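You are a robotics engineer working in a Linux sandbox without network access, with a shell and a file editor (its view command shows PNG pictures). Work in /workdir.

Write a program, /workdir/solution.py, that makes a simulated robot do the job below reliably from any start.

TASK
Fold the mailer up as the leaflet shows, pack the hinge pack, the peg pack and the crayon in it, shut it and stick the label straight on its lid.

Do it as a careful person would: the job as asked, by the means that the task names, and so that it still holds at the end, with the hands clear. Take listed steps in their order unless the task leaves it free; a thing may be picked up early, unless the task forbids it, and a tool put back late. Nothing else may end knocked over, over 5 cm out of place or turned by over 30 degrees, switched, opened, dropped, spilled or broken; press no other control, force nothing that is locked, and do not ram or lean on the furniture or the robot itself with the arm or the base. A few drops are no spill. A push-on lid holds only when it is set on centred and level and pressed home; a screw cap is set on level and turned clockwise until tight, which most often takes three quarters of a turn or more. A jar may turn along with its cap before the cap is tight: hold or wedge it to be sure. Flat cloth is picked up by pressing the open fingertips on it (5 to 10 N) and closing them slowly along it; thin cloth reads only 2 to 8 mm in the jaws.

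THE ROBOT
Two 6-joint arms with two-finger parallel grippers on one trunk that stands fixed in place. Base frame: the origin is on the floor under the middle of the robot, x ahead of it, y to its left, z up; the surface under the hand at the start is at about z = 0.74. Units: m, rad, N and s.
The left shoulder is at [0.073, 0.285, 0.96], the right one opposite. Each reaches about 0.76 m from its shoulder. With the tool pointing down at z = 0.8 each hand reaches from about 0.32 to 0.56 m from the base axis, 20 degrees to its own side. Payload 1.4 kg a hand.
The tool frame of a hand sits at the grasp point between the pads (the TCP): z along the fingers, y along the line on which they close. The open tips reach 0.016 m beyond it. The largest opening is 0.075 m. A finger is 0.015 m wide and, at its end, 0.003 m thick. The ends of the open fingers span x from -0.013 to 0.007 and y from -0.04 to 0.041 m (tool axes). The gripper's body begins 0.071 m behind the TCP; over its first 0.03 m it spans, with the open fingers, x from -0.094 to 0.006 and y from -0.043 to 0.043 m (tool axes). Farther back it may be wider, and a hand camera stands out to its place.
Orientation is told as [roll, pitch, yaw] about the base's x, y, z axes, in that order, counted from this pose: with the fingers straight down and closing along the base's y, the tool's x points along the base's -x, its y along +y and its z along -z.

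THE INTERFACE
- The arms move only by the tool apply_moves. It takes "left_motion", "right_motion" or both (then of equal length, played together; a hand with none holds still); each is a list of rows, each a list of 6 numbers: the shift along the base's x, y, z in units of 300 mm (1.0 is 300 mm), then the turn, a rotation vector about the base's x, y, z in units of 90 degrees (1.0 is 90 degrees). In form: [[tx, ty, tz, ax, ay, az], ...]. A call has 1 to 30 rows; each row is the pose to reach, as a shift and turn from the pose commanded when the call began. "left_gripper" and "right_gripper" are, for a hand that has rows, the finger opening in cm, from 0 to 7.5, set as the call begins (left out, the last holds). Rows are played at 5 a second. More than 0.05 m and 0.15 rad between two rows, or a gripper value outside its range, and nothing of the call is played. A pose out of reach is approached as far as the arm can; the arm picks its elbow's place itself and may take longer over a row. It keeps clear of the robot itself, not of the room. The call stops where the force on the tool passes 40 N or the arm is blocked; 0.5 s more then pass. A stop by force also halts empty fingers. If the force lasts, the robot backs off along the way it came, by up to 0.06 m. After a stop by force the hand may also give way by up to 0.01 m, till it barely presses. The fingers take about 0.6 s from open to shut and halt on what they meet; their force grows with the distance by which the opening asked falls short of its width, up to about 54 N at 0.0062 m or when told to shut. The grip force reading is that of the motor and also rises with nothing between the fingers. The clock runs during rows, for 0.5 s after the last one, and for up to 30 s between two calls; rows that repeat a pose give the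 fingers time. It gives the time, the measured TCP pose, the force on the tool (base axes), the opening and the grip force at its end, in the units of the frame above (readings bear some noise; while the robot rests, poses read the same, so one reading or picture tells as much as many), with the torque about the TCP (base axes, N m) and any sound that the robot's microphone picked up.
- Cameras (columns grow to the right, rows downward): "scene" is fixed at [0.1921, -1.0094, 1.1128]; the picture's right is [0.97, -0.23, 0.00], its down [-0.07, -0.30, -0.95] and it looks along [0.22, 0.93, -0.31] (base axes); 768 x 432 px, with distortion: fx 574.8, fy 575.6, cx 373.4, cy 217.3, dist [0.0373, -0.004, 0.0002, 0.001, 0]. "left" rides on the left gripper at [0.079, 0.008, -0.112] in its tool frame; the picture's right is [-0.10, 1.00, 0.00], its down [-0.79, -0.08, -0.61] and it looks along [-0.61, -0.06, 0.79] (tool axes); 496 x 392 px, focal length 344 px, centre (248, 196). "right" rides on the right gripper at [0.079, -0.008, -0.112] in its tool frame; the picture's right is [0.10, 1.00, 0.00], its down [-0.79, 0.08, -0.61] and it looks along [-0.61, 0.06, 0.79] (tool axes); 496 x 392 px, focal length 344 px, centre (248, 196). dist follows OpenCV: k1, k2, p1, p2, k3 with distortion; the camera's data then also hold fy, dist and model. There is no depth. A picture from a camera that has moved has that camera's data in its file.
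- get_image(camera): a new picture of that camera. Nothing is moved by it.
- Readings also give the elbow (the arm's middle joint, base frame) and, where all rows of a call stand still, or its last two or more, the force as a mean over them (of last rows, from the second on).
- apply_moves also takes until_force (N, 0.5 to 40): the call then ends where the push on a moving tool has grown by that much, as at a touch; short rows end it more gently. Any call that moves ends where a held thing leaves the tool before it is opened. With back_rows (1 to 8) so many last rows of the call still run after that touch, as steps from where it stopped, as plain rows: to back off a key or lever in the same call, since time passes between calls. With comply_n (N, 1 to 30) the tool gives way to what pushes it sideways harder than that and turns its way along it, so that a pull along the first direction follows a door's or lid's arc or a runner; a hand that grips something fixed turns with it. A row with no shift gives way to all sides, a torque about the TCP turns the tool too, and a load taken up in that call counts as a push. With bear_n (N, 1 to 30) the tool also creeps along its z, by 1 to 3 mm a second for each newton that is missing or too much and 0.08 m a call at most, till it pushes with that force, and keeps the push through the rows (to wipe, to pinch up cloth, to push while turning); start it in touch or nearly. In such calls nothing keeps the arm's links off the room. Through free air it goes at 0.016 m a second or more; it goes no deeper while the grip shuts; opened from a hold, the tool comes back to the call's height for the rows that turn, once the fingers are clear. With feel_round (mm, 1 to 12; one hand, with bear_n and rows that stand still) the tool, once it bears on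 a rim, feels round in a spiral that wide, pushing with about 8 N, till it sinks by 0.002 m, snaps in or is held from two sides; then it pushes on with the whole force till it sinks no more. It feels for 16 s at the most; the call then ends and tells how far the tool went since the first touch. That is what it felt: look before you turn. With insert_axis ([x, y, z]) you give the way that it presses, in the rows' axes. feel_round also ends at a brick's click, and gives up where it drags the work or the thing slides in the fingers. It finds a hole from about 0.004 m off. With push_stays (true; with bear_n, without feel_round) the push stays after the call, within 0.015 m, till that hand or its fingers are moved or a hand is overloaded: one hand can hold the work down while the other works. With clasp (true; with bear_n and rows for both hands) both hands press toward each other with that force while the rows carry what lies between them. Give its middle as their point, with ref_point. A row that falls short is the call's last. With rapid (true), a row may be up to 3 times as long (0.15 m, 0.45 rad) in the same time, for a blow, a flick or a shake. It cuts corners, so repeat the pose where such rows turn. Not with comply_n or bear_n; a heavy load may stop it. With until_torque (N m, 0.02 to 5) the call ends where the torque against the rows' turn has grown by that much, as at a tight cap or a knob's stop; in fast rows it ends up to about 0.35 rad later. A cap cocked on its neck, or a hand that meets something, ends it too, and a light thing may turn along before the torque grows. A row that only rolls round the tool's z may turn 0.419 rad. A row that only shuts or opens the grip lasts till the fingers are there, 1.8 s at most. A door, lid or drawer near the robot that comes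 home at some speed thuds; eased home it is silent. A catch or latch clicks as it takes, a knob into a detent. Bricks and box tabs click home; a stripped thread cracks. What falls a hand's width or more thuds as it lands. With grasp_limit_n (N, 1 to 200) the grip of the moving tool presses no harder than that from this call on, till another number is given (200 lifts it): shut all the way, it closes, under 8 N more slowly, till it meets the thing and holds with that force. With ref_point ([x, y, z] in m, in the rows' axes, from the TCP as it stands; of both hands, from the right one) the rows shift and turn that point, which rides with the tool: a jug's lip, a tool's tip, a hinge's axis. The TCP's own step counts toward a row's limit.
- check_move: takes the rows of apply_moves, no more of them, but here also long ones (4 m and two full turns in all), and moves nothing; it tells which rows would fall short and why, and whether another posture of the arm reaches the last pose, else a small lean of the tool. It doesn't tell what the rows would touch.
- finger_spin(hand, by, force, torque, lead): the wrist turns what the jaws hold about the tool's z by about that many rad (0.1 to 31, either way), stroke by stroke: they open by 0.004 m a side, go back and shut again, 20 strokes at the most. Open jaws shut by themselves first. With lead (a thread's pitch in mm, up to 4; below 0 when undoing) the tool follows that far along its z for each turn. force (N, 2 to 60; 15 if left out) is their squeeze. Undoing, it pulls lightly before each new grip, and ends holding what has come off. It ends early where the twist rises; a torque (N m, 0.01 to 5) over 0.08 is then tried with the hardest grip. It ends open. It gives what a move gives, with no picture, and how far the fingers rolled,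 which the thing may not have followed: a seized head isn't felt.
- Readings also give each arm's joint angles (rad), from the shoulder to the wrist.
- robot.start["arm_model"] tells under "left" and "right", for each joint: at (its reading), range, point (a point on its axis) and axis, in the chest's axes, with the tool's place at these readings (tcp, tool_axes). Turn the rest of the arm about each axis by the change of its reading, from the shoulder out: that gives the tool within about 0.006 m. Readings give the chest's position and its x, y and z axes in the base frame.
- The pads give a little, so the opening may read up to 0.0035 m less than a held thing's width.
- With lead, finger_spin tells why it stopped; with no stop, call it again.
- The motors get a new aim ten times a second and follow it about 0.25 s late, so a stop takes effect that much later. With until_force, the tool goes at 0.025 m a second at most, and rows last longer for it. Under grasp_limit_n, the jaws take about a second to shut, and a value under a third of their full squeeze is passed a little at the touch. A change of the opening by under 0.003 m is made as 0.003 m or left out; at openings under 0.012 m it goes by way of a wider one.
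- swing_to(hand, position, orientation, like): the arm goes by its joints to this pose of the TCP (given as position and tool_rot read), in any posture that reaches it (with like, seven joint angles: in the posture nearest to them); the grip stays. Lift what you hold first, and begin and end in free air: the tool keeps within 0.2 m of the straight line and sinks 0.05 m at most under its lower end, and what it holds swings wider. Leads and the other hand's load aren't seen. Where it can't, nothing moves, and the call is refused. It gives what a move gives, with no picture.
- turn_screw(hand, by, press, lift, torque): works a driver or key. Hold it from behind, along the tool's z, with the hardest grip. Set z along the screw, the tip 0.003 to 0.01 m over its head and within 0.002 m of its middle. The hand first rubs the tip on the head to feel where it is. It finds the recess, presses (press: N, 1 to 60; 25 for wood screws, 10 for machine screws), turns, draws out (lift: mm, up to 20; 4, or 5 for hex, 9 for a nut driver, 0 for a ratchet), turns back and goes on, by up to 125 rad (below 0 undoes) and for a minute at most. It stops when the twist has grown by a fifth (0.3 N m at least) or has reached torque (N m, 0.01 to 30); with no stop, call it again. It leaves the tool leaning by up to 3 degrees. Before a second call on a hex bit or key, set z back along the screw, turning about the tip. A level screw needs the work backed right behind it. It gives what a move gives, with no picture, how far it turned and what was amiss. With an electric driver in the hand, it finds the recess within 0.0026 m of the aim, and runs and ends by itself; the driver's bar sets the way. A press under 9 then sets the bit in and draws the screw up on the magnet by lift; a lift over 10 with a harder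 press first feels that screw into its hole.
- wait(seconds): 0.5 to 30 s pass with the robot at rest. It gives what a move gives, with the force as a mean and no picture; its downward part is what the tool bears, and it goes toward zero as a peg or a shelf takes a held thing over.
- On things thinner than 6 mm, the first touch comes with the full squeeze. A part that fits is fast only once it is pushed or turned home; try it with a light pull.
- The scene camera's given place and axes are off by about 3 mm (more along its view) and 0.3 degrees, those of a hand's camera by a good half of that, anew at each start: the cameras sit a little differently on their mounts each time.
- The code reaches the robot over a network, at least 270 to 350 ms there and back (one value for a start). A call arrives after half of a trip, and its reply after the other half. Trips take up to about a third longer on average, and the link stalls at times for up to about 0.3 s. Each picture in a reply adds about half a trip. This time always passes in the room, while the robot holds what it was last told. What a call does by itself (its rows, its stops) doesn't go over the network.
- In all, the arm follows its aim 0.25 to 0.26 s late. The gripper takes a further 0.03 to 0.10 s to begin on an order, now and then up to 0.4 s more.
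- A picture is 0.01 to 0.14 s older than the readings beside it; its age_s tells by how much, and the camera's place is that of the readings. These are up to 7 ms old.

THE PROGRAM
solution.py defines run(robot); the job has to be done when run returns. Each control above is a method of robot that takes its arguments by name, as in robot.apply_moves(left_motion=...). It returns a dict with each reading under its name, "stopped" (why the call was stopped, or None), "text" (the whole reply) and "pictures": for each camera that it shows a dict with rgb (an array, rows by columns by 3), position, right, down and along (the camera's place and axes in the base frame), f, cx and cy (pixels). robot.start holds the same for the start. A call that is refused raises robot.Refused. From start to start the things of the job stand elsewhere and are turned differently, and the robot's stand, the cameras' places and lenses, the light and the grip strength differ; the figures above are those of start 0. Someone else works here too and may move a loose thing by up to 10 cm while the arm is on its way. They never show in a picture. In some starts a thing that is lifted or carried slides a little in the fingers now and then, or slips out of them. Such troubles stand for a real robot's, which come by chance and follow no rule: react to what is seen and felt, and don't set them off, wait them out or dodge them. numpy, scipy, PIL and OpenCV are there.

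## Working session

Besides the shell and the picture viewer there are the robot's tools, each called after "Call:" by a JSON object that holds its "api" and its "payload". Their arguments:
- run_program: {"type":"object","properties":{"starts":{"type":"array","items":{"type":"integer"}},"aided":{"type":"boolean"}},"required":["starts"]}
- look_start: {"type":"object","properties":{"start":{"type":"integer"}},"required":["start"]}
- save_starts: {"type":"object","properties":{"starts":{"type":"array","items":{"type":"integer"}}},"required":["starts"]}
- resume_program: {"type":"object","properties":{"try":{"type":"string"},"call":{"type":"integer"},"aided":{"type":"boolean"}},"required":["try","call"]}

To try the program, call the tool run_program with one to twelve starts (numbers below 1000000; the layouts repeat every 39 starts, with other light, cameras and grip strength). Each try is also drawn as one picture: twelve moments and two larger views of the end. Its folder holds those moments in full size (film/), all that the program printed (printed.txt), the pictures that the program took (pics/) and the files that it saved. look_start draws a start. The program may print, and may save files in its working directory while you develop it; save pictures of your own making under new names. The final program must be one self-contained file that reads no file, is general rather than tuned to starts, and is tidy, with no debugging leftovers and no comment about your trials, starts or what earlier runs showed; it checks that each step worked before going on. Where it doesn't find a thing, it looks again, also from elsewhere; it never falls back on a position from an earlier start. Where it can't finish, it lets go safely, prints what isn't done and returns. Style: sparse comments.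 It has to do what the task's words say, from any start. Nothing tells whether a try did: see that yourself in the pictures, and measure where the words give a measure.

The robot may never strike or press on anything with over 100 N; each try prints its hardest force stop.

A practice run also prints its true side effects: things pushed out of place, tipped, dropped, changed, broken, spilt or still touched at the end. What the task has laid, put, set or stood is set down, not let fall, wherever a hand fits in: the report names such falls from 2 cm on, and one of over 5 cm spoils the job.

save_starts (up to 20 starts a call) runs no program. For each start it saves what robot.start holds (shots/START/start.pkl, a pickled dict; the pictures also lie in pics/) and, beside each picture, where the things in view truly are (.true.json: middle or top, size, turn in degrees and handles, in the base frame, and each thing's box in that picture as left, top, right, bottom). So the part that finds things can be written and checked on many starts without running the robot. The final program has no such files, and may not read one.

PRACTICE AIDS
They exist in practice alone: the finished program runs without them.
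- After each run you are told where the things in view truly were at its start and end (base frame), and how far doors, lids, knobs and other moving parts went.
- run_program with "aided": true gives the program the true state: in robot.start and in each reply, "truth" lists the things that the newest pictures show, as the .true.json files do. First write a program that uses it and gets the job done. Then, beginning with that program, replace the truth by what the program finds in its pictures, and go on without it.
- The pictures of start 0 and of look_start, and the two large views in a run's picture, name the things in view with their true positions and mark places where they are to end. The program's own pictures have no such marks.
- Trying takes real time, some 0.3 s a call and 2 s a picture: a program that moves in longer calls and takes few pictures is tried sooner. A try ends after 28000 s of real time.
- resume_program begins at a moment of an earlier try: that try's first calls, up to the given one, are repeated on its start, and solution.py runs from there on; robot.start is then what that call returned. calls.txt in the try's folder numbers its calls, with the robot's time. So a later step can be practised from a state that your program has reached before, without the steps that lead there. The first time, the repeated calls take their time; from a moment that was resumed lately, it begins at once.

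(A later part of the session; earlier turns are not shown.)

```bash
cd /workdir && cat src/e_drag.py src/f_fold.py
```

```text
# Room that the hands need round the mailer while they fold its back, and while they fold the rest.
BACK_ROOM = [rectangle(-215, 215, -60, 125)]
FRONT_ROOM = [rectangle(-280, 280, -70, 40), rectangle(-150, 150, -130, 110)]
# Fingertips slide the card best on its small panels.
TOUCHES = [(190, -22), (190, 0), (190, 22), (127, -25), (127, 0), (127, 25), (117, -80), (60, -83), (117, 80), (105, 170), (45, 240)]
RAISED = [[(x, min(y, 200)) for x, y in outline] for outline in OUTLINES]


def outside(value, low, high):
    return np.maximum(np.maximum(low - value, value - high), 0)


class Dragging(Carrying):
    def route(self, flat):
        """The cheapest way, as a list of spots, to slide the mailer to where it can be folded."""
        fixed = np.minimum(ndimage.distance_transform_edt(~self.taken) * CELL, distance(GROUND, *self.blocks['feeder']))
        loose = np.min([distance(GROUND, *self.blocks[name]) for name in SIZES], 0) < 12
        tall = np.exp(-np.maximum(distance(GROUND, *self.blocks['feeder']), 0) / 6)
        window = np.s_[44:116:2, 76:206:2]
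        x, y = GROUND[window][..., 0], GROUND[window][..., 1]

        def met(layer, outlines, yaws):
            return np.array([overlap(layer, stamp(outlines, yaw))[window] for yaw in yaws]).clip(0)

        toll = met(60 * np.exp(-np.maximum(fixed, 0) / 4.5), OUTLINES if flat else RAISED, YAWS)
        toll += met(loose * .01, OUTLINES if flat else RAISED, YAWS) + outside(self.inland[window], 65, 999) ** 2 / 20
        toll[:, [0, -1]] = toll[:, :, [0, -1]] = 1e5
        square = YAWS.tolist().index(-90)
        front = (outside(x, 385, 395) / 3) ** 2 + (outside(y, -20, 40) / 14) ** 2 + met(8 * tall + loose * .02, FRONT_ROOM, [-90])[0]
        back = (outside(x, 300, 395) / 3) ** 2 + (outside(y, -60, 60) / 10) ** 2 + met(8 * tall + loose * .02, BACK_ROOM, [-90])[0]
        goal = np.full(toll.shape, 1e6)
        goal[square] = 10 * toll[square] + 3 * (back + np.minimum(front, 10 + np.sqrt(front).clip(0, 25)) if flat else front)
        steps = np.array(np.meshgrid(*[(-1, 0, 1)] * 3, indexing='ij'))
        lengths = np.linalg.norm(steps, axis=0) / 2
        cost = goal
        for _ in range(90):
            cost = np.minimum(cost, toll + ndimage.grey_erosion(cost, structure=-lengths, mode='wrap'))
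        at = np.round([(wrap(self.spot[2]) + 180) / 5, (self.spot[0] - x[0, 0]) / 10, (self.spot[1] - y[0, 0]) / 10]).astype(int)
        at = np.r_[at[0] % len(YAWS), np.clip(at[1:], 1, np.array(x.shape) - 2)]
        route = [self.spot]
        while len(route) == 1 or cost[tuple(at)] < goal[tuple(at)] and len(route) < 150:
            if cost[tuple(at)] < goal[tuple(at)]:
                around = (at[:, None] + steps.reshape(3, -1)) % np.array(cost.shape)[:, None]
                at = around[:, (cost[tuple(around)] + lengths.ravel()).argmin()]
            route.append(vec(x[tuple(at[1:])], y[tuple(at[1:])], route[-1][2] + wrap(YAWS[at[0]] - route[-1][2])))
        return np.array(route)

    @staticmethod
    def covered(spots, outlines):
        """The cells of the grid that the outlines cover at these spots."""
        cells = np.zeros(GROUND.shape[:2], np.uint8)
        for R, t in map(placed, spots):
            for outline in outlines:
                corners = (np.array(outline) @ R[:2, :2].T + t[:2] - GROUND[0, 0, :2]) / CELL
                cv2.fillPoly(cells, [np.round(corners[:, ::-1]).astype(np.int32)], 1)
        return cells > 0

    def make_way(self, route, flat):
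        """Puts aside the items that lie on the route or in the room for the hands. True if there were any."""
        ends = [route[-1], vec(385, route[-1][1], -90)]
        needed = self.covered(route, OUTLINES if flat else RAISED) | self.covered(ends, FRONT_ROOM + BACK_ROOM * flat)
        in_the_way = [name for name in SIZES if distance(GROUND[needed], *self.blocks[name]).min() < 10]
        for name in in_the_way:
            self.put_aside(name, needed | self.covered([vec(385, 0, -90)], BACK_ROOM))
        return bool(in_the_way)

    def stroke(self, route, flat):
        """The tracks of the two fingertips along as much of the route as they can follow."""
        points = np.array([(s * x, y, 0.) for x, y in TOUCHES if flat or y < 20 for s in (-1, 1)])
        merit = np.linalg.norm(points[:, None] - points, axis=2).clip(0, 330) / 8
        for end in range(len(route), 1, -1):
            tracks = np.array([points @ R.T + t for R, t in map(placed, route[:end])])
            inland = ndimage.map_coordinates(self.inland, (tracks - GROUND[0, 0])[..., :2].transpose(2, 0, 1) / CELL, order=0)
            spare = []
            for arm in self.rig.arm.values():
                reach = np.linalg.norm((tracks - arm.points[0])[..., :2], axis=2)
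                spare.append(np.min([reach - 220, 530 - reach, tracks[..., 0] - 270, inland - 20,
                                     distance(tracks, *self.blocks['feeder']) - 85], (0, 1)))
            apart = (tracks[:, :, None, 1] - tracks[:, None, :, 1]).min(0) - 110
            spare = np.minimum(np.minimum(spare[0][:, None], spare[1]), apart / 2)
            if end == 2 or spare.max() > 0 and abs(route[end - 1, 2] - route[0, 2]) < 65:
                pair = best(np.where(spare > 0, merit + spare.clip(0, 30) / 2, spare))
                return dict(zip(HAND, tracks[:, pair].transpose(1, 0, 2))), route[end - 1]

    def drag(self, route, flat):
        """Slides the card with a fingertip of each hand on it."""
        route = np.vstack([route[:1], (route[:-2] + route[1:-1] + route[2:]) / 3, route[-1:]])
        tracks, end = self.stroke(route, flat)
        self.rig.robot.log('   stroke', route[0], end, 'goal', route[-1], [t[[0, -1], :2].ravel() for t in tracks.values()])
        stances, self.spot = {}, vec(0, 0, -90)
        for side, track in tracks.items():
            track = (track - self.t) @ self.R * vec(side, 1, 1)
            pitch = self.easiest(side, (0, -.2, -.4, -.6, -.9) if flat else (-.3, -.15, -.5, 0), lambda c: [
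                self.stance(side, (.25, c, 1))(*p + z * EZ, -5 * EZ) for p in track[[0, len(track) // 2, -1]] for z in (0, 100)])
            stances[self.stance(side, (.25, pitch, 1))] = track
        self.spot = end

        def both(path, tag, **options):
            self.go(tag, **{S.hand: path(S, track) for S, track in stances.items()}, **options)

        both(lambda S, track: [self.rise(S.hand, 110), S(*track[0] + 110 * EZ)], 'over', grip={'left': 0, 'right': 0})
        both(lambda S, track: [S(*track[0] + 14 * EZ), S(*track[0] + 5 * EZ), S(*track[0] + CARD * EZ, -9 * EZ)], 'press', step=20)
        start = {S: S.where() for S in stances}

        def sliding(S, track):
            ways = np.gradient(track, axis=0)
            return [S(*p + CARD * EZ, 4.5 * way / max(np.linalg.norm(way), 3) - 9 * EZ) for p, way in zip(track, ways)]

        both(sliding, 'drag', step=12, rest=1)
        lag = {S: (track[-1] - track[0] - S.where() + start[S]) * vec(1, 1, 0) for S, track in stances.items()}
        if max(map(np.linalg.norm, lag.values())) > 4:
            both(lambda S, track: [(S.arm.aim[0] + S.axes @ lag[S].clip(-20, 20), S.arm.aim[1])], 'drag', step=10, rest=1)
        both(lambda S, track: self.lift_off(S, 60), 'off', step=20)

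    @staticmethod
    def lift_off(S, rise=80):
        x, y, z = S.where()
        return [S(x, y, z + 3), S(x, y, z + rise)]

    def bring(self, flat, look):
        """Slides the mailer, stroke by stroke, to where the next folds can be made."""
        for attempt in range(12):
            route = self.route(flat)
            if self.make_way(route, flat):
                look()
                continue
            miss = abs(route[-1] - route[0]) / vec(9, 14, 3)
            if miss.max() < 1 + attempt / 8:
                return
            self.drag(route, flat)
            look()
        raise Trouble('the mailer could not be slid into reach')

    def look_at_blank(self, poses=SURVEY[-1:], moved=True):
        for extra in ([], SURVEY[3:6]):
            views = self.glance(*poses, *extra) + [self.view('scene')]
            if self.find_blank(views, moved):
                for name in SIZES:
                    self.sight(name, views)
                return
        raise Trouble('the mailer was lost from sight')


class Folding(Dragging):
    def lookout(self, side):
        """The way to where a hand waits and watches the box."""
        S = self.stance(side, (.1, -.05, 1), (.55, -1, 0))
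        return [self.rise(S.hand, 110), S(195, -70, 170)]

    def look(self, *sides, sway=12):
        """Finds the mailer anew, by these hands' cameras (else both) and the fixed one."""
        sides = sides or tuple(HAND)
        self.go('look', {HAND[s]: 0 for s in sides}, rest=2, **{HAND[s]: self.lookout(s) for s in sides})
        self.views = [self.view(HAND[s]) for s in sides] + [self.view('scene')]
        for view in self.views:
            view.mask_robot(self.card[view.camera])
        self.spot = self.wireframe.place(self.views, self.spot, self.angles, sway)

    def measure(self, name, low, high):
        self.angles[name] = self.wireframe.angle(self.views, self.spot, self.angles, name, low, high)
        return self.angles[name]

    def thumb(self, ways, length, toward, angle, force):
        """Starts a flat flap: one tip holds the card down behind the crease, the other pad presses on the flap's
        edge, and the hand rolls over the first. A way is (side, point on the crease, direction of the flap, slant)."""
        opening = min(75, length + 20)

        def seat_of(way):
            return way[1] - way[2] * (opening - length) / 2 + CARD * EZ

        def rolled(way, a, width=opening):
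            side, _, out, slant = way
            return self.stance(side, unit(EZ + slant * toward) * cos(a) - out * sin(a), toward, -out * width / 2)

        way = max(ways, key=lambda w: min(self.ease(w[0], [rolled(w, a)(*seat_of(w), -force * EZ) for a in (0, angle)] +
                                                    [rolled(w, angle)(*seat_of(w) + 15 * EZ), rolled(w, 0)(*seat_of(w) + 80 * EZ)], opening), 5))
        self.rig.robot.log('   way', way)
        seat, out = seat_of(way), way[2]
        if seat[0] < 0:
            self.aside(-way[0])

        def at(*a):
            return rolled(way, *a)

        level, stride, S = -1., 2.5, at(-1)
        self.run(S, [S(*seat + 80 * EZ)], 'over', grip=opening, grasp_limit_n=200)
        self.run(S, [S(*seat + 10 * EZ), S(*seat)], 'land', step=20)
        change = 0
        for _ in range(8):
            S = at(level)
            self.run(S, S(*seat, -force * EZ, 20 * out), 'level', step=10, rest=1)
            centre = S.arm.torque @ np.cross(S.axes @ out, EZ) / -S.arm.force[2]
            self.rig.robot.log('   level', level, centre)
            if 2 < centre < 30 or hasattr(self, 'dry'):
                break
            if change * (16 - centre) < 0:
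                stride /= 2
            change = np.clip((16 - centre) / 14, -stride, stride)
            level += change
        self.run(S, S.arm.aim, 'squeeze', grip=length + .5, grasp_limit_n=.4 * force)
        width = S.arm.width
        path = [at(level + a, width)(*seat, -(force + 2) * EZ) for a in np.linspace(4, angle, 8)]
        self.run(S, path, 'roll', spin=3, rest=4)
        caught = S.arm.width > length + .8
        S = at(level + angle, width)
        self.run(S, [S(*seat + EZ), S(*seat + 15 * EZ), at(0)(*seat + 45 * EZ + 10 * out)], 'off', grip=opening,
                 grasp_limit_n=200, step=20)
        return caught

    def hold_base(self, side, x, y, camera, lean, force=27):
        def at(pitch):
            return self.stance(side, (lean, pitch, 1), camera)

        S = at(self.easiest(side, (0, -.15, -.3), lambda c: [at(c)(x, y, 100), at(c)(x, y, CARD, -force * EZ)]))
        self.run(S, [self.rise(S.hand, 110), S(x + 30, y, 125), S(x, y, 80)], 'over', grip=0)
        self.run(S, [S(x, y, 12), S(x, y, 2), S(x, y, CARD, -force * EZ)], 'hold', step=20)
        return S

    def flip(self, side, crease, out, length, toward, lean, opening, angle, moment, slants, dwell=0):
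        """Gets a pad under the edge of a started flap and pushes the flap over to `angle`."""
        def slanted(slant, a):
            return self.stance(side, unit(EZ + slant * toward) * cos(a) + out * sin(a), toward, out * opening / 2)

        slant = self.easiest(side, slants, lambda c: [slanted(c, lean)(*crease + (length + 10) * out),
                                                      slanted(c, 12)(*crease - 40 * out + 50 * EZ)], opening)

        def at(a):
            return slanted(slant, a)

        def point(u, z):
            return crease + u * out + z * EZ

        S = at(lean)
        self.run(S, [S(*point(length + 10, 100)), S(*point(length + 10, 50))], 'over', grip=opening)
        self.run(S, [S(*point(length + 10, 10)), S(*point(length + 10, 1))], 'land', step=20, rest=1)
        floor, force = -.5, moment / length
        path = [S(*point(length + 8, floor + 2)), S(*point(length - 4, floor + 2), -out * (force + 2))]
        for a in (25, 40, 55):
            path.append(S(*point(length * cos(a) - 3, floor + length * sin(a) - 11),
                          -out * (force + 1.5) + EZ * force * cos(a) / 2))
        r = length - 10
        for a in np.linspace(75, angle, 6):
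            normal = EZ * cos(a) - out * sin(a)
            S = at(np.interp(a, (75, 130), (lean, 12)))
            path.append(S(*point(r * cos(a), floor + 1.5 + r * sin(a)) - 1.5 * normal, normal * moment / r))
        self.run(S, path, 'fold', step=9, rest=4)
        if dwell:
            self.rig.wait(dwell)
        self.run(S, [S(*point(-15, length)), S(*point(12, length + 18))], 'off', step=20)

    def front_ear(self, side):
        """Takes a standing ear between the pads and turns it in about its crease."""
        up = vec(0, -sin(8), cos(8))

        def at(a, height=27, roll=None):
            S = self.stance(side, up, -(turn(up, a if roll is None else roll) @ EX))
            return S(*vec(EAR_X, -BASE_Y, 1.5) + turn(up, a) @ EX * 30 + height * up)

        first = self.easiest(side, (5, 12, 20, 28), lambda c: [at(0, 27, c), at(0, 90, c)])
        S = self.stance(side, up)
        self.run(S, [self.rise(S.hand, 100), at(0, 90, first)], 'over', grip=44)
        self.run(S, at(0, 27, first), 'down', step=25)
        self.run(S, at(first), 'pinch', grip=0, grasp_limit_n=20, step=5)
        self.run(S, [at(a) for a in np.linspace(first, 152, 18)[1:]], 'turn', rest=10)
        self.run(S, [at(a) for a in np.linspace(152, 100, 8)[1:]], 'back')
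        self.run(S, [at(92), at(92), at(88, 90)], 'off', grip=24, grasp_limit_n=200, step=20)

    def swing_back(self, hold):
        """The left hand swings the back wall up by its ear, as far as it can. Once the wall is upright it
        keeps hold of it, if asked to."""
        def at(a, pitch, force=None, rise=0):
            S = self.stance(-1, (0, -sin(pitch), cos(pitch)))
            return S(EAR_X + 1, BASE_Y + 26 * cos(a) - 23 * sin(a), 26 * sin(a) + 23 * cos(a) + rise, force)

        S, wall = self.stance(-1, (0, 0, 1)), self.angles.get('back', 0)
        first = self.easiest(-1, range(int(max(-16, wall - 46)), 30, 3), lambda c: [at(wall, c), at(wall, c, rise=42)], 32, 3)
        top = self.easiest(-1, np.minimum(wall - first + vec(51, 46, 40, 33), 89.5), lambda c: [at(c, first + c - wall)], 0, 4)
        self.run(S, [self.rise(S.hand, 95), at(wall, first, rise=42)], 'over', grip=32, grasp_limit_n=200)
        self.run(S, at(wall, first), 'down', step=20)
        self.run(S, at(wall, first), 'pinch', grip=0)
        path = [at(a, first + a - wall, vec(0, -2, -4 * sin(a))) for a in np.linspace(wall, top, 8)[1:]]
        hold = hold and top > 85
        self.run(S, path, 'raise', step=9, rest=2 if hold else 14)
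        if hold:
            self.anchor, self.angles['back'] = at(top, first + top - wall), top
            self.run(S, S.arm.loaded(*self.anchor, -10 * EZ, self.anchor[0]), 'press', step=9, rest=2)
            return True
        rest = self.angles['back'] = max(wall, .55 * (top - 11.5))
        self.run(S, [at(a, first + a - wall) for a in np.linspace(top, rest + 4, 4)[1:]], 'ease', step=9)
        self.run(S, [S.arm.aim] * 2 + [at(rest, first + rest - wall, rise=42)], 'off', grip=32)
        return False

    def tilted(self, side, degrees, force):
        """The holding hand's pose that tips the box up about its edge on that hand's side."""
        (p, R), Q = self.anchor, turn(self.R @ EY, side * degrees)
        pivot = self.t + self.R @ vec(side * BASE_X, 0, 0)
        p = pivot + Q @ (p - pivot)
        return self.rig.arm[HAND[side]].loaded(p, Q @ R, force, p if degrees else (p + self.t) / 2)

    def roll(self, side):
        def at(lean, opening=0):
            return self.stance(side, (np.tan(np.radians(lean)), -.55, 1), jaw=(-opening / 2 - 1e-3, 0, 0))

        y, other = -12, HAND[-side]
        S = at(35)
        self.go('over', grip={S.hand: 0}, **{S.hand: [S(240, y, 70), S(240, y, 12)], other: self.tilted(-side, 9, -11 * EZ)}, step=25)
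        self.run(S, [S(200, y, 9, (-3, 0, 0))], 'under', step=10, rest=1)
        path = [S(x, y, z, (-3.5, 0, 1)) for x, z in ((196, 22), (184, 46))]
        self.go('lower', **{S.hand: path, other: self.tilted(-side, 0, -11 * EZ)}, step=8)
        self.run(S, [at(lean)(x, y, z, f) for lean, x, z, f in (
            (32, 160, 74, (-3, 0, 0)), (28, 133, 92, (-2.5, 0, -.5)), (24, 103, 98, (-3, 0, -1)),
            (20, 82, 98, (-4, 0, -2)))], 'up', step=9)
        def on_flap(a, reach, opening, lean, moment=190):
            along, normal = vec(-sin(a), 0, cos(a)), vec(-cos(a), 0, -sin(a))
            hinge = vec(BASE_X, y, 59.6) + 6.7 * vec(-sin(min(a, 90)), 0, cos(min(a, 90)))
            return at(lean, opening)(*hinge + reach * along - 1.5 * normal, normal * moment / (reach + 5) + along)

        self.run(S, on_flap(45, 22, 46, 15, 140), 'open', grip=46, step=6)
        self.run(S, [on_flap(a, 20, 46, 10) for a in (70, 90, 105)], 'over', step=7)
        self.run(S, [at(4, 42)(66, y, 42, (0, 0, -5)), at(0, 42)(62, y, 20, (0, 0, -3))], 'down', grip=42, step=6, rest=1)
        for opening, z in ((30, 22), (21, 25), (13, 27)):
            self.run(S, at(-3, opening)(101 - opening, y, z), 'close', grip=opening, step=2)
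        pull = self.tilted(-side, 0, -11 * EZ - 5 * side * self.R @ EX)
        self.run(S, at(-3, 13)(89, y, 17), 'deep', step=6)
        self.go('flush', grip={S.hand: 0}, **{S.hand: at(-3, 10)(90, y, 17, (8, 0, -2)), other: pull}, step=10)
        self.run(S, [at(-3, 17)(90, y, z, (8, 0, -7)) for z in (17, 8)], 'slide', grip=17, step=6, rest=1)
        self.go('ease', **{S.hand: at(0, 17)(89, y, 14), other: self.tilted(-side, 0, -11 * EZ)}, step=14)
        S = at(0)
        self.run(S, [S(95, y, 14), S(95, y, 78)], 'off', grip=17, step=20)

    def seat(self, side):
        """Presses the rolled wall down until both its tabs have clicked into their slots."""
        S, y, clicks = self.stance(side, (0, -.45, 1)), -8, 0
        self.run(S, S(93, y, 74), 'shut', grip=0, rest=2)
        self.run(S, S(93, y, 60), 'land', step=7, rest=1)
        for force in (10, 17):
            self.run(S, S(93, y, 61, -force * EZ), 'seat', step=9, rest=2)
            clicks += self.rig.heard.count('click')
        self.run(S, self.lift_off(S, 20), 'off', step=15)
        return clicks

    def hold_wall(self, side, y=-10):
        S = self.stance(side, (0, -.55, 1))
        self.run(S, S(95, y, 80), 'over', grip=28, grasp_limit_n=200)
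        self.run(S, S(95, y, 28), 'down', step=20, rest=1)
        self.run(S, S.arm.aim, 'pinch', grip=0, grasp_limit_n=25)
        self.anchor = S(95, y, 28)
        return S

    def let_go(self, side):
        arm = self.rig.arm[HAND[side]]
        p, R = self.anchor
        self.go('unload', **{HAND[side]: self.anchor}, step=15)
        self.go('off', grip={HAND[side]: 26}, grasp_limit_n=200, **{HAND[side]: [self.anchor] * 3 + [(p - 65 * R[:, 2], R)]})

    def back_ears(self):
        for side in HAND:
            name = 'back ear', side
            for _ in range(4):
                if self.angles.get(name, 0) < 20:
                    self.thumb([(s, vec(s * side * EAR_X, 78, 0), s * side * EX, slant) for slant in (.1, .25, .4, .55, .7)
                                for s in (side, -side)], EAR, -EY, 34, 20)
                    self.angles[name] = 13
                    self.look()
                holder = self.hold_base(-side, 22, 10, -EY, .5)
                self.flip(side, vec(EAR_X, 78, 0), EX, EAR, -EY, 22, 40, 160, 90, (.15, .3, .45, .6))
                self.run(holder, self.lift_off(holder), 'off')
                self.angles[name] = 86
                self.look()
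                if self.measure(name, 0, 130) > 70:
                    break
            else:
                raise Trouble('a back ear would not fold')

    def raise_back(self, hold):
        """Raises the back wall part way, or upright with the left hand staying on it."""
        for _ in range(7):
            holder = self.hold_base(1, 10, -2, EX, .8, 24)
            held = self.swing_back(hold)
            self.run(holder, self.lift_off(holder), 'off')
            self.look(*[1] * held)
            angle = self.measure('back', 0, 105)
            if held and angle > 70:
                (p, R), Q, hinge = self.anchor, turn(self.R @ EX, 88.5 - angle), self.t + self.R @ vec(0, BASE_Y, CARD / 2)
                self.anchor, self.angles['back'] = (hinge + Q @ (p - hinge), Q @ R), 88.5
                self.go('more', left=self.tilted(-1, 0, -10 * EZ), step=6, rest=2)
                return
            if held:
                self.let_go(-1)
                self.look()
                self.measure('back', 0, 105)
            elif not hold and angle > 27:
                return
        raise Trouble('the back wall would not rise')

    def front_wall(self):
        for _ in range(4):
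            if self.angles.get('front', 0) < 20:
                self.thumb([(s, vec(45, -BASE_Y, 0), -EY, slant) for slant in (.1, .25, .4, .55) for s in (1, -1)], WALL, EX, 32, 28)
                self.angles['front'] = 12
                self.look()
            holder = self.hold_base(-1, 44, -2, EX, .85)
            self.flip(1, vec(55, -BASE_Y, 0), -EY, WALL, EX, 14, 50, 152, 330, (.5, .6), 15)
            self.run(holder, self.lift_off(holder), 'off')
            self.angles['front'] = 82
            self.look()
            if self.measure('front', 0, 110) > 70:
                return
        raise Trouble('the front wall would not fold')

    def front_ears(self):
        for side in HAND:
            for _ in range(3):
                holder = self.hold_base(-side, 130, 0, -EY, .3, 22)
                self.front_ear(side)
                self.run(holder, self.lift_off(holder), 'off')
                self.angles['front ear', side] = 84
                self.look()
                if self.measure(('front ear', side), -20, 120) > 65:
                    break
            else:
                raise Trouble('a front ear would not fold')

    def side_walls(self):
        for side in (1, -1):
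            self.roll(side)
            clicks = self.seat(side)
            self.rig.robot.log('   clicks', clicks)
            self.angles.update({(part, side): 90 for part in ('outer', 'top', 'inner')})
            self.angles.update({'front': 88, ('front ear', side): 90, ('back ear', side): 90})
            if side > 0:
                anchor = self.anchor
                self.look(1)
                self.hold_wall(1)
                anchor, self.anchor = self.anchor, anchor
                self.let_go(-1)
                self.anchor = anchor
                self.look(-1)
        self.let_go(1)
        self.look()
```

```bash
cd /workdir && cat src/h_shut.py dev.py exp.py solution.py sm vis.py
```

```text
class Shutting(Folding):
    """Places on the lid are told as (x, along it from its hinge, out from its inner face)."""

    @staticmethod
    def lid_axes(angle):
        return np.column_stack([EX, (0, -sin(angle), cos(angle)), (0, -cos(angle), -sin(angle))])

    def on_lid(self, side, angle, lean, opening, place, force=(0, 0, 0)):
        """(stance, place, force) for the finger that is on the lid's inner side."""
        A = self.lid_axes(angle)
        return self.stance(side, A @ lean, EX, A @ EZ * opening / 2), vec(0, BASE_Y + 1, 59.5) + A @ place, A @ force

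    def against(self, steps, tag, grip=None, **options):
        """One hand pushes while the other, at its anchor, pushes back."""
        hand = steps[0][0].hand
        other = HANDS[hand == 'left']
        own = [S(*place, force) for S, place, force in steps]
        back = [self.rig.arm[other].loaded(*self.anchor, -S.axes @ force - 3 * EZ, S.origin + S.axes @ place)
                for S, place, force in steps]
        return self.go(tag, None if grip is None else {hand: grip}, **{hand: own, other: back}, **options)

    def pliers(self, side, opening, x, gap, force=(0, 0, 0), angle=0):
        return self.on_lid(side, angle, (np.interp(x, (66, 120), (2.5, 1.3)), 1, 0), opening, (x, 50, gap), force)

    def hold_lid(self, side):
        S, place, _ = self.pliers(side, 0, 62, 0)
        self.run(S, S(*place + vec(95, 0, 50)), 'beside', grip=40, grasp_limit_n=200)
        self.run(S, S(*place), 'around', step=20, rest=1)
        self.run(S, S.arm.aim, 'pinch', grip=0)
        self.anchor = S(*place)

    def wing(self, side):
        """Sweeps a wing forward with one finger, then squeezes it flat on the lid, and holds on."""
        def at(a, opening=50, reach=32):
            normal = vec(-sin(a), 0, cos(a))
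            x, _, gap = vec(LID_X + reach * cos(a), 0, reach * sin(a)) - 3 * normal
            return self.pliers(side, opening, x, gap, normal * 140 / reach)

        self.against([self.pliers(side, 50, 165, 0), self.pliers(side, 50, 160, -20), self.pliers(side, 50, 122, -18)],
                     'behind', grip=50, step=25)
        self.against([at(a) for a in (10, 30, 55, 80, 105, 132)], 'sweep', step=10)
        self.against([self.pliers(side, 26, 65, 20, (-1.5, 0, -1))], 'close', grip=26, step=8)
        self.against([self.pliers(side, 6, 66, 4.5)], 'close', grip=0, step=8)
        S, place, _ = self.pliers(side, 6, 66, 4.5)
        return S(*place)

    def leave_wing(self, side, angle=0):
        self.against([self.pliers(side, 34, 70, 27, (-2, 0, 0), angle), self.pliers(side, 34, 90, 27, (0, 0, 0), angle),
                      self.pliers(side, 34, 150, 20, (0, 0, 0), angle)], 'leave', grip=34, step=14)

    def wings(self):
        self.hold_lid(-1)
        self.anchor = self.wing(1)
        S, place, _ = self.pliers(-1, 0, 165, 0)
        self.run(S, [S.arm.aim] * 2 + [S(*place)], 'off', grip=50)
        self.anchor = self.wing(-1)
        self.leave_wing(1)

    def tuck(self, angle=35):
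        """The left hand leans the lid forward; the right folds the tuck flap and takes that corner between its tips."""
        def at(a, opening=46, reach=30, moment=240):
            normal = vec(0, -sin(a), cos(a))
            place = vec(42, 104.7 + reach * cos(a), reach * sin(a)) - 3 * normal
            return self.corner(angle, opening, place, normal * moment / reach)

        path = [self.pliers(-1, 6, 66, 4.5, angle=a) for a in np.linspace(0, angle, 6)[1:]]
        self.run(path[0][0], [S(*place, -7 * EZ) for S, place, _ in path], 'lean', step=12, rest=1)
        self.anchor = path[-1][0](*path[-1][1])
        self.against([self.corner(angle, 50, place) for place in ((130, 140, -25), (42, 170, -35), (42, 146, -14))],
                     'behind', grip=50, step=25)
        for a, reach in ((10, 42), (30, 42), (55, 40), (80, 36), (100, 33)):
            self.against([at(a, 50, reach, 320)], 'sweep', step=10)
        S, place, _ = at(118, 32, 35, 0)
        self.against([(S, place, -3 * EZ)], 'close', grip=14, grasp_limit_n=14, step=6)

        def presser(*angles):
            return [S(*place, -4.5 * EZ) for S, place, _ in (self.corner(a, 32, (42, 89, 29)) for a in angles)]

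        holder = [self.pliers(-1, 6, 66, 4.5, angle=a) for a in (43, 51)]
        self.go('lower', step=10, left=[S(*place) for S, place, _ in holder], right=presser(43, 51))
        away = [self.pliers(-1, 16, x, gap, angle=a)[1] for x, gap, a in ((70, 10, 52), (88, 10, 57), (108, 10, 63), (130, 5, 63), (155, 0, 60))]
        self.go('leave', grip={'left': 16}, step=14, rest=1, left=[holder[-1][0](*place) for place in away],
                right=presser(52, 58, 65, 71, 74))

    def corner(self, angle, opening, place, force=(0, 0, 0), back=30):
        A = self.lid_axes(angle)
        S = self.stance(1, A @ vec(0, cos(back), -sin(back)) + .4 * EX, EX, A @ vec(0, sin(back), cos(back)) * opening / 2)
        return S, vec(0, BASE_Y + 1, 59.5) + A @ place, A @ force

    def press_lid(self):
        def at(angle, back, opening, force):
            S, place, _ = self.corner(angle, -opening, (42, 78, -1.5), back=back)
            return S(*place, -force * EZ)

        S = self.stance(1, EZ)
        self.run(S, at(73, 48, 44, 3), 'open', grip=44, step=10, rest=1)
        self.run(S, at(77, 60, 58, 4), 'open', grip=58, step=10, rest=1)
        for a, force in ((83, 5), (88, 6), (90, 10), (90, 16)):
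            self.run(S, at(a, a - 15, 58, force), 'press', step=8, rest=1)
        self.run(S, at(90, 75, 58, 0), 'ease', step=10, rest=1)
        self.run(S, at(84, 69, 58, 0), 'ease', step=10, rest=1)
        self.run(S, at(60, 45, 58, 0), 'ease', step=10, rest=1)
# development hooks: exec'd after the src parts
import os, pickle, time, glob
np.set_printoptions(precision=1, suppress=True, linewidth=220)
SHORT = {'front wall':'front','back wall':'back','lid':'lid','tuck flap':'tuck','outer wall':'outer','wall top':'top','inner wall':'inner','lid wing':'wing','front ear':'front ear','back ear':'back ear'}
def tname(n):
    w = n.split()[1:]
    if w[0] in HANDS: return (SHORT[' '.join(w[1:])], -1 if w[0]=='left' else 1)
    return SHORT[' '.join(w)]
def abbr(k): return k[0].upper() if isinstance(k,str) else ''.join(w[0] for w in k[0].split())+'LR'[k[1]>0]
class Spy:
    """wraps the robot: logs, keeps truth"""
    def __init__(s, robot, n=0):
        s.r=robot; s.start=robot.start; s.Refused=robot.Refused; s.n=n; s.T={}; s.seen=[]; s.tag=''; s.job=None
        s.f=open('log.txt','a'); s.rec=open('rec.pkl','ab'); s.note(robot.start); s.t0=time.time()
    def log(s,*a): print(*a,file=s.f,flush=True)
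    def note(s,r):
        t=r.get('truth') or []
        if isinstance(t,dict): t=t['things']
        s.seen=[x['name'] for x in t]
        for x in t: s.T[x['name']]=x
    def angles(s): return {tname(n):x['now'] for n,x in s.T.items() if n.startswith('mailer') and 'now' in x}
    def box(s):
        m=s.T['mailer']; return turn(EZ,m['yaw']),vec(m['centre'][0]*1e3,m['centre'][1]*1e3,740)
    def state(s):
        if 'mailer' not in s.T: return ''
        m=s.T['mailer']
        return ('' if 'mailer' in s.seen else '?')+f"M{m['centre'][0]*1e3:.0f},{m['centre'][1]*1e3:.0f},{m['yaw']:.0f}"+(f"t{m['tilt']}" if m.get('tilt') else '')+' '+' '.join(abbr(tname(n))+('' if n in s.seen else '?')+f"={x['now']:.0f}" for n,x in s.T.items() if n.startswith('mailer') and 'now' in x and abs(x['now'])>1.9)
    def __getattr__(s,name):
        f=getattr(s.r,name)
        def call(**k):
            r=f(**k); s.n+=1; s.note(r); j=s.job
            d=dict(n=s.n,name=name,tag=s.tag,T=dict(s.T),seen=s.seen,r={x:y for x,y in r.items() if x not in('pictures','text','truth')})
            if j is not None: d['aim']={h:a.aim for h,a in j.rig.arm.items()}; d['box']=(j.R,j.t)
            if name=='get_image':
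                pickle.dump(dict(d,pic=r['pictures'][k['camera']],last={x:y for x,y in j.rig.reply.items() if x not in('pictures','text','truth')}),open(f"p{s.n:03d}_{k['camera']}.pkl",'wb'))
                s.log(s.n,'img',k['camera'],s.state())
            else:
                out=[]
                for h in HANDS:
                    if h+'_motion' not in k or j is None: continue
                    R=Rotation.from_euler('xyz',r[h+'_tool_rot']).as_matrix()@TOOL_DOWN; p=np.array(r[h+'_position'])*1e3
                    p,R=j.rig.arm[h].true((p,R),np.array(r[h+'_joint angles'])[JOINTS]); a=j.rig.arm[h].aim; I=lambda v:','.join(f'{x:.0f}' for x in v)
                    out.append(f"{h[0].upper()}({I(j.R.T@(p+R@TIP-j.t))}) d({I(j.R.T@(p+R@TIP-a[0]-a[1]@TIP))}) F({I(j.R.T@r[h+'_force'])}) g{r[h+'_gripper_width']*1e3:.0f}")
                extra=[f'{x}: {r[x]}'[:160] for x in r if x not in KNOWN and not x.startswith('stopped') and 'allow' not in x and 'mean' not in x]
                st=re.sub(r'stopped in row (\d+) \((.)\w+ hand\): (the )?',r'STOP\1\2 ',r['stopped'] or '')[:48]
                if name!='swing_to': s.log(s.n,s.tag,f"t{r['t']:.0f}",*out,st,*[e.replace(' hand out of reach, approached as far as the arm can',' OUT OF REACH')[:30] for e in extra],s.state())
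                pickle.dump(d,s.rec); s.rec.flush()
            s.tag=''
            return r
        return call
KNOWN={'stopped','stops so far','text','t','chest position','chest axes','pictures','truth','arm_model'}|{h+'_'+x for h in HANDS for x in('position','tool_rot','force','wrist_torque','gripper_width','grasp_force','joint angles','elbow')}
def save(job,name):
    spy=job.rig.robot; rig=job.rig
    d={k:v for k,v in job.__dict__.items() if k not in('rig','blank','wireframe','calibration','views')}; d['errors_']=job.calibration.errors
    pickle.dump(dict(job=d,arms={h:a.__dict__ for h,a in rig.arm.items()},n=spy.n,T=spy.T,start={k:v for k,v in spy.start.items() if k in('arm_model','chest position')}),open(f'ck_{name}.pkl','wb'))
    spy.log(f'== {name} at call {spy.n}, real {time.time()-spy.t0:.0f}s')
def begin(robot,cls,run=None,name=None,n=None):
    if run is None:
        spy=Spy(robot); job=cls(spy); spy.job=job; return job
    c=pickle.load(open(f'/workdir/runs/{run}/ck_{name}.pkl','rb'))
    spy=Spy(robot,c['n']); spy.start=dict(robot.start,**c['start']); spy.T=dict(c['T'],**spy.T)
    job=cls(spy); spy.job=job; job.__dict__.update(c['job']); job.calibration.errors=job.errors_; job.calibration.adopt(job.errors_)
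    for h,a in job.rig.arm.items():
        a.__dict__.update(c['arms'][h])
        if 'sent' not in c['arms'][h]: a.sent=a.aim
    if n: spy.n=n; job.rig.read(robot.start); [job.rig.halt(h) for h in HANDS]
    return job
def known_errors(j,start):
    for h,e in pickle.load(open(f'/workdir/v/errors_{start}.pkl','rb')).items():
        a=j.rig.arm[h]; a.offset,a.sag,a.stand,a.mount=e; a.aim=a.true(a.sent,a.q)
    j.rig.read(j.rig.reply)

# ---- hand geometry, for the dry run and the viewer
FINGER=np.array([(7,16),(-3,16),(-13,3),(-40,-24),(-60,-40),(-90,-55),(-94,-71),(6,-71)],float)
def thick(z): return np.interp(z,[-71,-65,-5,16],[27,27,6,3])
def boxpts(x0,x1,y0,y1,z0,z1): return np.array([(x,y,z) for x in(x0,x1) for y in(y0,y1) for z in(z0,z1)],float)
def hand_parts(w):
    parts={}
    for sg in(-1,1):
        for nm,idx in (('tip',[0,1,2,-1]),('fin',None)):
            F=np.array([(7,16),(-3,16),(-13,3),(-21,-5),(7,-5)],float) if nm=='tip' else np.array([(7,-5),(-21,-5),(-40,-24),(-60,-40),(-60,-71),(6,-71)],float)
            parts[nm+'-+'[sg>0]]=np.array([(x,sg*min(w/2+t,43),z) for x,z in F for t in(0,thick(z))])
    parts['body']=boxpts(-94,6,-43,43,-101,-60)
    parts['motor']=boxpts(-72,-15,-29,29,-190,-90); parts['wrist']=boxpts(-125,-60,-29,29,-200,-140)
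    parts['boom']=boxpts(-15,80,-6,6,-128,-116); parts['cam']=boxpts(74,104,-20,20,-136,-106)
    return parts
def hull_dist(A,B):
    from scipy.optimize import nnls
    M=(A[:,None]-B[None]).reshape(-1,3); W=1e4
    x,_=nnls(np.vstack([M.T,np.full(len(M),W)]),np.r_[0,0,0,W],maxiter=2000); return np.linalg.norm(M.T@x)
def panel_pts(angles,R,t):
    return {k:(np.c_[np.array(PANELS[k][3],float),np.full(len(PANELS[k][3]),1.5)]@Q.T+u)@R.T+t for k,(Q,u) in fold(angles).items()}
def world_parts(p,R,w): return {k:v@R.T+p for k,v in hand_parts(w).items()}
def near(A,B,lim):
    ca,cb=A.mean(0),B.mean(0)
    if np.linalg.norm(ca-cb)>np.linalg.norm(A-ca,axis=1).max()+np.linalg.norm(B-cb,axis=1).max()+lim: return 99
    return hull_dist(A,B)
PLATFORM=boxpts(-200,163,-450,450,770,858)
def clearance(hands,angles,R,t,lim=8):
    H={h:world_parts(*x) for h,x in hands.items()}; P=panel_pts(angles,R,t); out={}
    for h in H:
        for k,A in H[h].items():
            if A[:,2].min()-740<lim and k[:3] not in('tip',): out[f'{h[0]}.{k}/table']=A[:,2].min()-740
            d=near(A,PLATFORM,20)
            if d<20: out[f'{h[0]}.{k}/platform']=d
            for n,B in P.items():
                if k[:3] in('tip','fin') and B[:,2].max()<745: continue
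                d=near(A,B,lim)-1.5
                if d<lim: out[f'{h[0]}.{k}/{abbr(n)}']=d
    if len(H)==2:
        for k,A in H['left'].items():
            for k2,B in H['right'].items():
                d=near(A,B,20)
                if d<20: out[f'l.{k}/r.{k2}']=d
    return out
def draw(hands,angles,R,t,views=((0,0),(90,0),(0,90)),size=300,scale=.55,title=''):
    from scipy.spatial import ConvexHull
    faces=[(v,(110,160,205) if isinstance(k,str) else (130,190,225)) for k,v in panel_pts(angles,R,t).items()]
    for h,x in hands.items():
        for k,A in world_parts(*x).items():
            c=ConvexHull(A,qhull_options='QJ')
            for sx,e in zip(c.simplices,c.equations): faces.append((A[sx],tuple(int(v*(.65+.35*abs(e[:3]@unit([.3,.5,.8])))) for v in((220,110,110) if h=='left' else (110,190,110)))))
    ims=[]
    for az,el in views:
        Q=R@turn(EZ,az); fwd=Q@vec(0,cos(el),-sin(el)); right=Q@EX; up=np.cross(right,fwd)
        im=np.full((size,size,3),255,np.uint8); c0=t+R@vec(0,20,0 if el>60 else 110)
        for v,col in sorted(faces,key=lambda f:-(f[0]@fwd).mean()+(1e4*-1 if f[0][:,2].max()<744 and el>0 else 0)):
            uv=np.round((np.c_[(v-c0)@right,-(v-c0)@up]*scale+size/2)*8).astype(np.int32)
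            cv2.fillPoly(im,[uv],col,cv2.LINE_AA,3)
            if len(v)>3: cv2.polylines(im,[uv],True,(0,0,90),1,cv2.LINE_AA,3)
        ims.append(im)
    im=np.hstack(ims); cv2.putText(im,title,(3,12),0,.45,(0,0,0),1); return im
class Fake:
    class Refused(Exception): pass
    def __init__(s,start,c=(345,0,-90)):
        S=pickle.load(open(f'/workdir/shots/{start}/start.pkl','rb')); s.start=S; s.t=0
        s.arm={h:Arm(S['arm_model'][h],vec(0,0,960)) for h in HANDS}
        s.pose={h:(np.array(S[h+'_position'])*1e3,Rotation.from_euler('xyz',S[h+'_tool_rot']).as_matrix()@TOOL_DOWN) for h in HANDS}
        s.w={h:75. for h in HANDS}; s.R=turn(EZ,c[2]); s.c=vec(c[0],c[1],740); s.angles={}; s.tag=''; s.ims=[]; s.n=0; s.check=True; s.Tt={}
    def log(s,*a):
        if 'level' not in a[0]: print(*a)
    def box(s): return s.R,s.c
    def state(s): return ""
    def hands(s): return {h:(*s.pose[h],s.w[h]) for h in HANDS}
    def reply(s):
        r=dict(s.start,t=s.t); del r['arm_model']
        for h in HANDS:
            p,R=s.pose[h]; r[h+'_position']=p/1e3; r[h+'_tool_rot']=Rotation.from_matrix(R@TOOL_DOWN).as_euler('xyz'); r[h+'_gripper_width']=s.w[h]/1e3; r[h+'_force']=[0,0,28]
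        return r
    def apply_moves(s,**k):
        p0=dict(s.pose); worst={}; marg={}; s.n+=1
        for h in HANDS: s.w[h]=k.get(h+'_gripper',s.w[h]/10)*10
        N=len(k.get('left_motion') or k['right_motion'])
        for i in range(N):
            for h in HANDS:
                if h+'_motion' not in k: continue
                row=np.array(k[h+'_motion'][i]); s.pose[h]=(p0[h][0]+row[:3]*300,expm(row[3:]*np.pi/2)@p0[h][1])
                marg[h]=min(marg.get(h,9),s.arm[h].inverse(*s.pose[h])[1])
            if s.check:
                for x,d in clearance(s.hands(),s.angles,s.R,s.c).items(): worst[x]=min(worst.get(x,99),d)
        s.t+=N*.2+.85
        print(s.n,s.tag,f't{s.t:.0f}',' '.join(f'{h[0]}:{np.degrees(m):.0f}' for h,m in marg.items()),' '.join(f'{x}={d:.0f}' for x,d in worst.items())); s.tag=''
        return s.reply()
    def wait(s,seconds): s.t+=seconds; return s.reply()
    def get_image(s,camera): return dict(pictures={camera:None})
    def snap(s,title='',**k): s.ims.append(draw(s.hands(),s.angles,s.R,s.c,title=title,**k))
def sheet(ims,out,cols=2):
    ims=list(ims)
    while len(ims)%cols: ims.append(np.full_like(ims[0],255))
    cv2.imwrite(out,np.vstack([np.hstack(ims[i:i+cols]) for i in range(0,len(ims),cols)]))

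class Watch:
    """dev mixin: compares what the program believes with the truth; CHEAT lets the truth win"""
    def off(s): return getattr(s,'offset',np.zeros(3))
    def true_spot(s):
        m=s.rig.robot.T['mailer']; return vec(m['centre'][0]*1e3,m['centre'][1]*1e3,m['yaw'])+s.off()
    def aided(s): return 'mailer' in s.rig.robot.T
    def find_blank(s,views,moved=True):
        ok=super().find_blank(views,moved)
        if s.aided(): s.offset=s.off()+wrap(s.spot-s.true_spot()); s.rig.robot.log('   BLANK',s.spot,'offset',s.offset)
        return ok
    def sight(s,name,views):
        ok=super().sight(name,views); T=s.rig.robot.T.get(name)
        if ok and T:
            e=s.blocks[name][0]-s.off()*(1,1,0)-(*np.array(T['centre'][:2])*1e3,T['yaw']); e[2]=wrap(e[2],180)
            if len(views)==1 or abs(e).max()>6: s.rig.robot.log('   SIGHT',name,e,s.blocks[name][1])
        return ok
    def look(s,*a,**k):
        before=s.spot.copy(),dict(s.angles); r=super().look(*a,**k); spy=s.rig.robot
        if s.aided():
            e=s.spot-s.true_spot(); e[2]=wrap(e[2]); spy.log('   LOOK err',e,'moved',s.spot-before[0],'!!!'*bool(abs(e).max()>3.5))
            pickle.dump(dict(n=spy.n,views=[(v.camera,v.place,v.axes) for v in s.views],before=before,truth=(s.true_spot(),spy.angles()),card=s.card),open(f'look_{spy.n:03d}.pkl','wb'))
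            if CHEAT and abs(e).max()>5: s.spot=s.spot-e
        return r
    def measure(s,name,*a,**k):
        v=super().measure(name,*a,**k); spy=s.rig.robot
        if s.aided():
            t=spy.angles().get(name,0); spy.log('   MEASURE',abbr(name),f'{v:.0f} true {t:.0f}','!!!'*bool(abs(v-t)>6))
            if CHEAT and abs(v-t)>3: v=s.angles[name]=t
        else: spy.log('   MEASURE',abbr(name),f'{v:.0f}')
        return v
CHEAT=False
CHEAT=True
class Exp(Watch,Shutting): pass
def script(j):
    r=j.rig.robot
    j.survey(); r.log('   edge',-j.inland[0,140]); save(j,'survey')
    j.bring(True,j.look_at_blank)
    j.look_at_blank([(300,190,170,(-.05,.1),-30),(330,200,170,(0,.15),-75),(350,130,190,(-.2,0),30)],False); save(j,'placed')
    j.back_ears()
    if j.spot[0]<376: j.raise_back(False)
    save(j,'A')
    j.bring(False,lambda:j.look(sway=25)); save(j,'B')
    j.front_wall(); j.front_ears(); j.raise_back(True); save(j,'raised')
    j.side_walls(); save(j,'box')
import sys; sys.path.insert(0,'/workdir')
from load import load; load(globals())
exec(open('/workdir/exp.py').read())
def run(robot):
    import shutil,traceback; shutil.copytree('/workdir/src','src'); shutil.copy('/workdir/exp.py','exp.py')
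    j=begin(robot,Exp,*globals().get('RESUME',()))
    try: script(j)
    except Trouble as e: j.rig.robot.log('TROUBLE',e); print('TROUBLE',e)
    except Exception: j.rig.robot.log(traceback.format_exc()); print(traceback.format_exc()[-400:])
#!/bin/bash
# sm RUN: one-screen summary of each try
for d in /workdir/runs/$1*; do echo "## ${d##*/}: strokes $(grep -c stroke $d/log.txt) stops $(grep -c STOP $d/log.txt) reach $(grep -c 'OUT OF' $d/log.txt)"; grep -E '^==|MEASURE|!!!|TROUBLE|Error|clicks|CHECK' $d/log.txt | sed -E 's/== (\w+) at call ([0-9]+).*/[\1 \2]/; s/ +MEASURE //; s/ true /\//; s/ +/ /g' | tr '\n' ';' | cut -c1-${2:-700}; echo; done
import sys,json; sys.path.insert(0,'/workdir')
from load import load; load(globals())
def shot(s):
    S=pickle.load(open(f'/workdir/shots/{s}/start.pkl','rb')); T={}
    for g in glob.glob(f'/workdir/shots/{s}/pics/*.true.json'):
        t=json.load(open(g)); t=t['things'] if isinstance(t,dict) else t
        for x in t: T[x['name']]=x
    return S,T
def boxof(T): m=T['mailer']; return turn(EZ,m['yaw']),vec(m['centre'][0]*1e3,m['centre'][1]*1e3,740)
def mosaic(ims,out,cols,scale=1):
    ims=[cv2.resize(np.clip(i if i.ndim==3 else np.dstack([i]*3),0,255).astype(np.uint8),None,fx=scale,fy=scale,interpolation=cv2.INTER_AREA) for i in ims]
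    H=max(i.shape[0] for i in ims); W=max(i.shape[1] for i in ims)
    sheet([cv2.copyMakeBorder(i,0,H-i.shape[0],0,W-i.shape[1],0) for i in ims],out,cols)
def recorded(run):
    out=[]
    for f in sorted(glob.glob(f'/workdir/runs/{run}/p[0-9]*_*.pkl'),key=lambda f:int(f.split('/p')[-1].split('_')[0])):
        d=pickle.load(open(f,'rb')); c=f[:-4].split('_')[-1]
        V=View(d['pic'],c,np.array(d['last'][c+'_joint angles'])[JOINTS] if c in HANDS else None); V.d=d; out.append(V)
    return out
def cards(Vs,spot):
    R,t=placed(spot); P=np.array([(x,y,3) for x in np.arange(-80,81,8) for y in np.arange(-100,200,8)],float)[None]@R.T+t; out={}
    for c in('scene',)+HANDS:
        X=np.vstack([V.sample(np.dstack([V.light,V.red,V.yellow,V.brown]),P)[0] for V in Vs if V.camera==c]); out[c]=np.median(X[X[:,3]>.99,:3],0)
    return out
def overlay(W,V,spot,angles,zoom=1):
    R,t=placed(spot); P,_=W.visible(angles,R.T@(V.place-t)); im=V.rgb[...,::-1].copy(); im[V.clear<.5]//=2; uv=V.pixels(P@R.T+t)
    if V.camera=='scene':
        c=np.clip(V.pixels(t+30*EZ)-(124,110),0,(768-248,432-196)).astype(int); im=cv2.resize(im[c[1]:c[1]+196,c[0]:c[0]+248],None,fx=2,fy=2,interpolation=cv2.INTER_CUBIC); uv=(uv-c+.5)*2-.5
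    for u in uv:
        if abs(u).max()<900: cv2.circle(im,tuple(np.round(u*8).astype(int)),6,(255,255,0),-1,16,3)
    return im
def true_angles(T): return {tname(n):x['now'] for n,x in T.items() if n.startswith('mailer') and 'now' in x}
```

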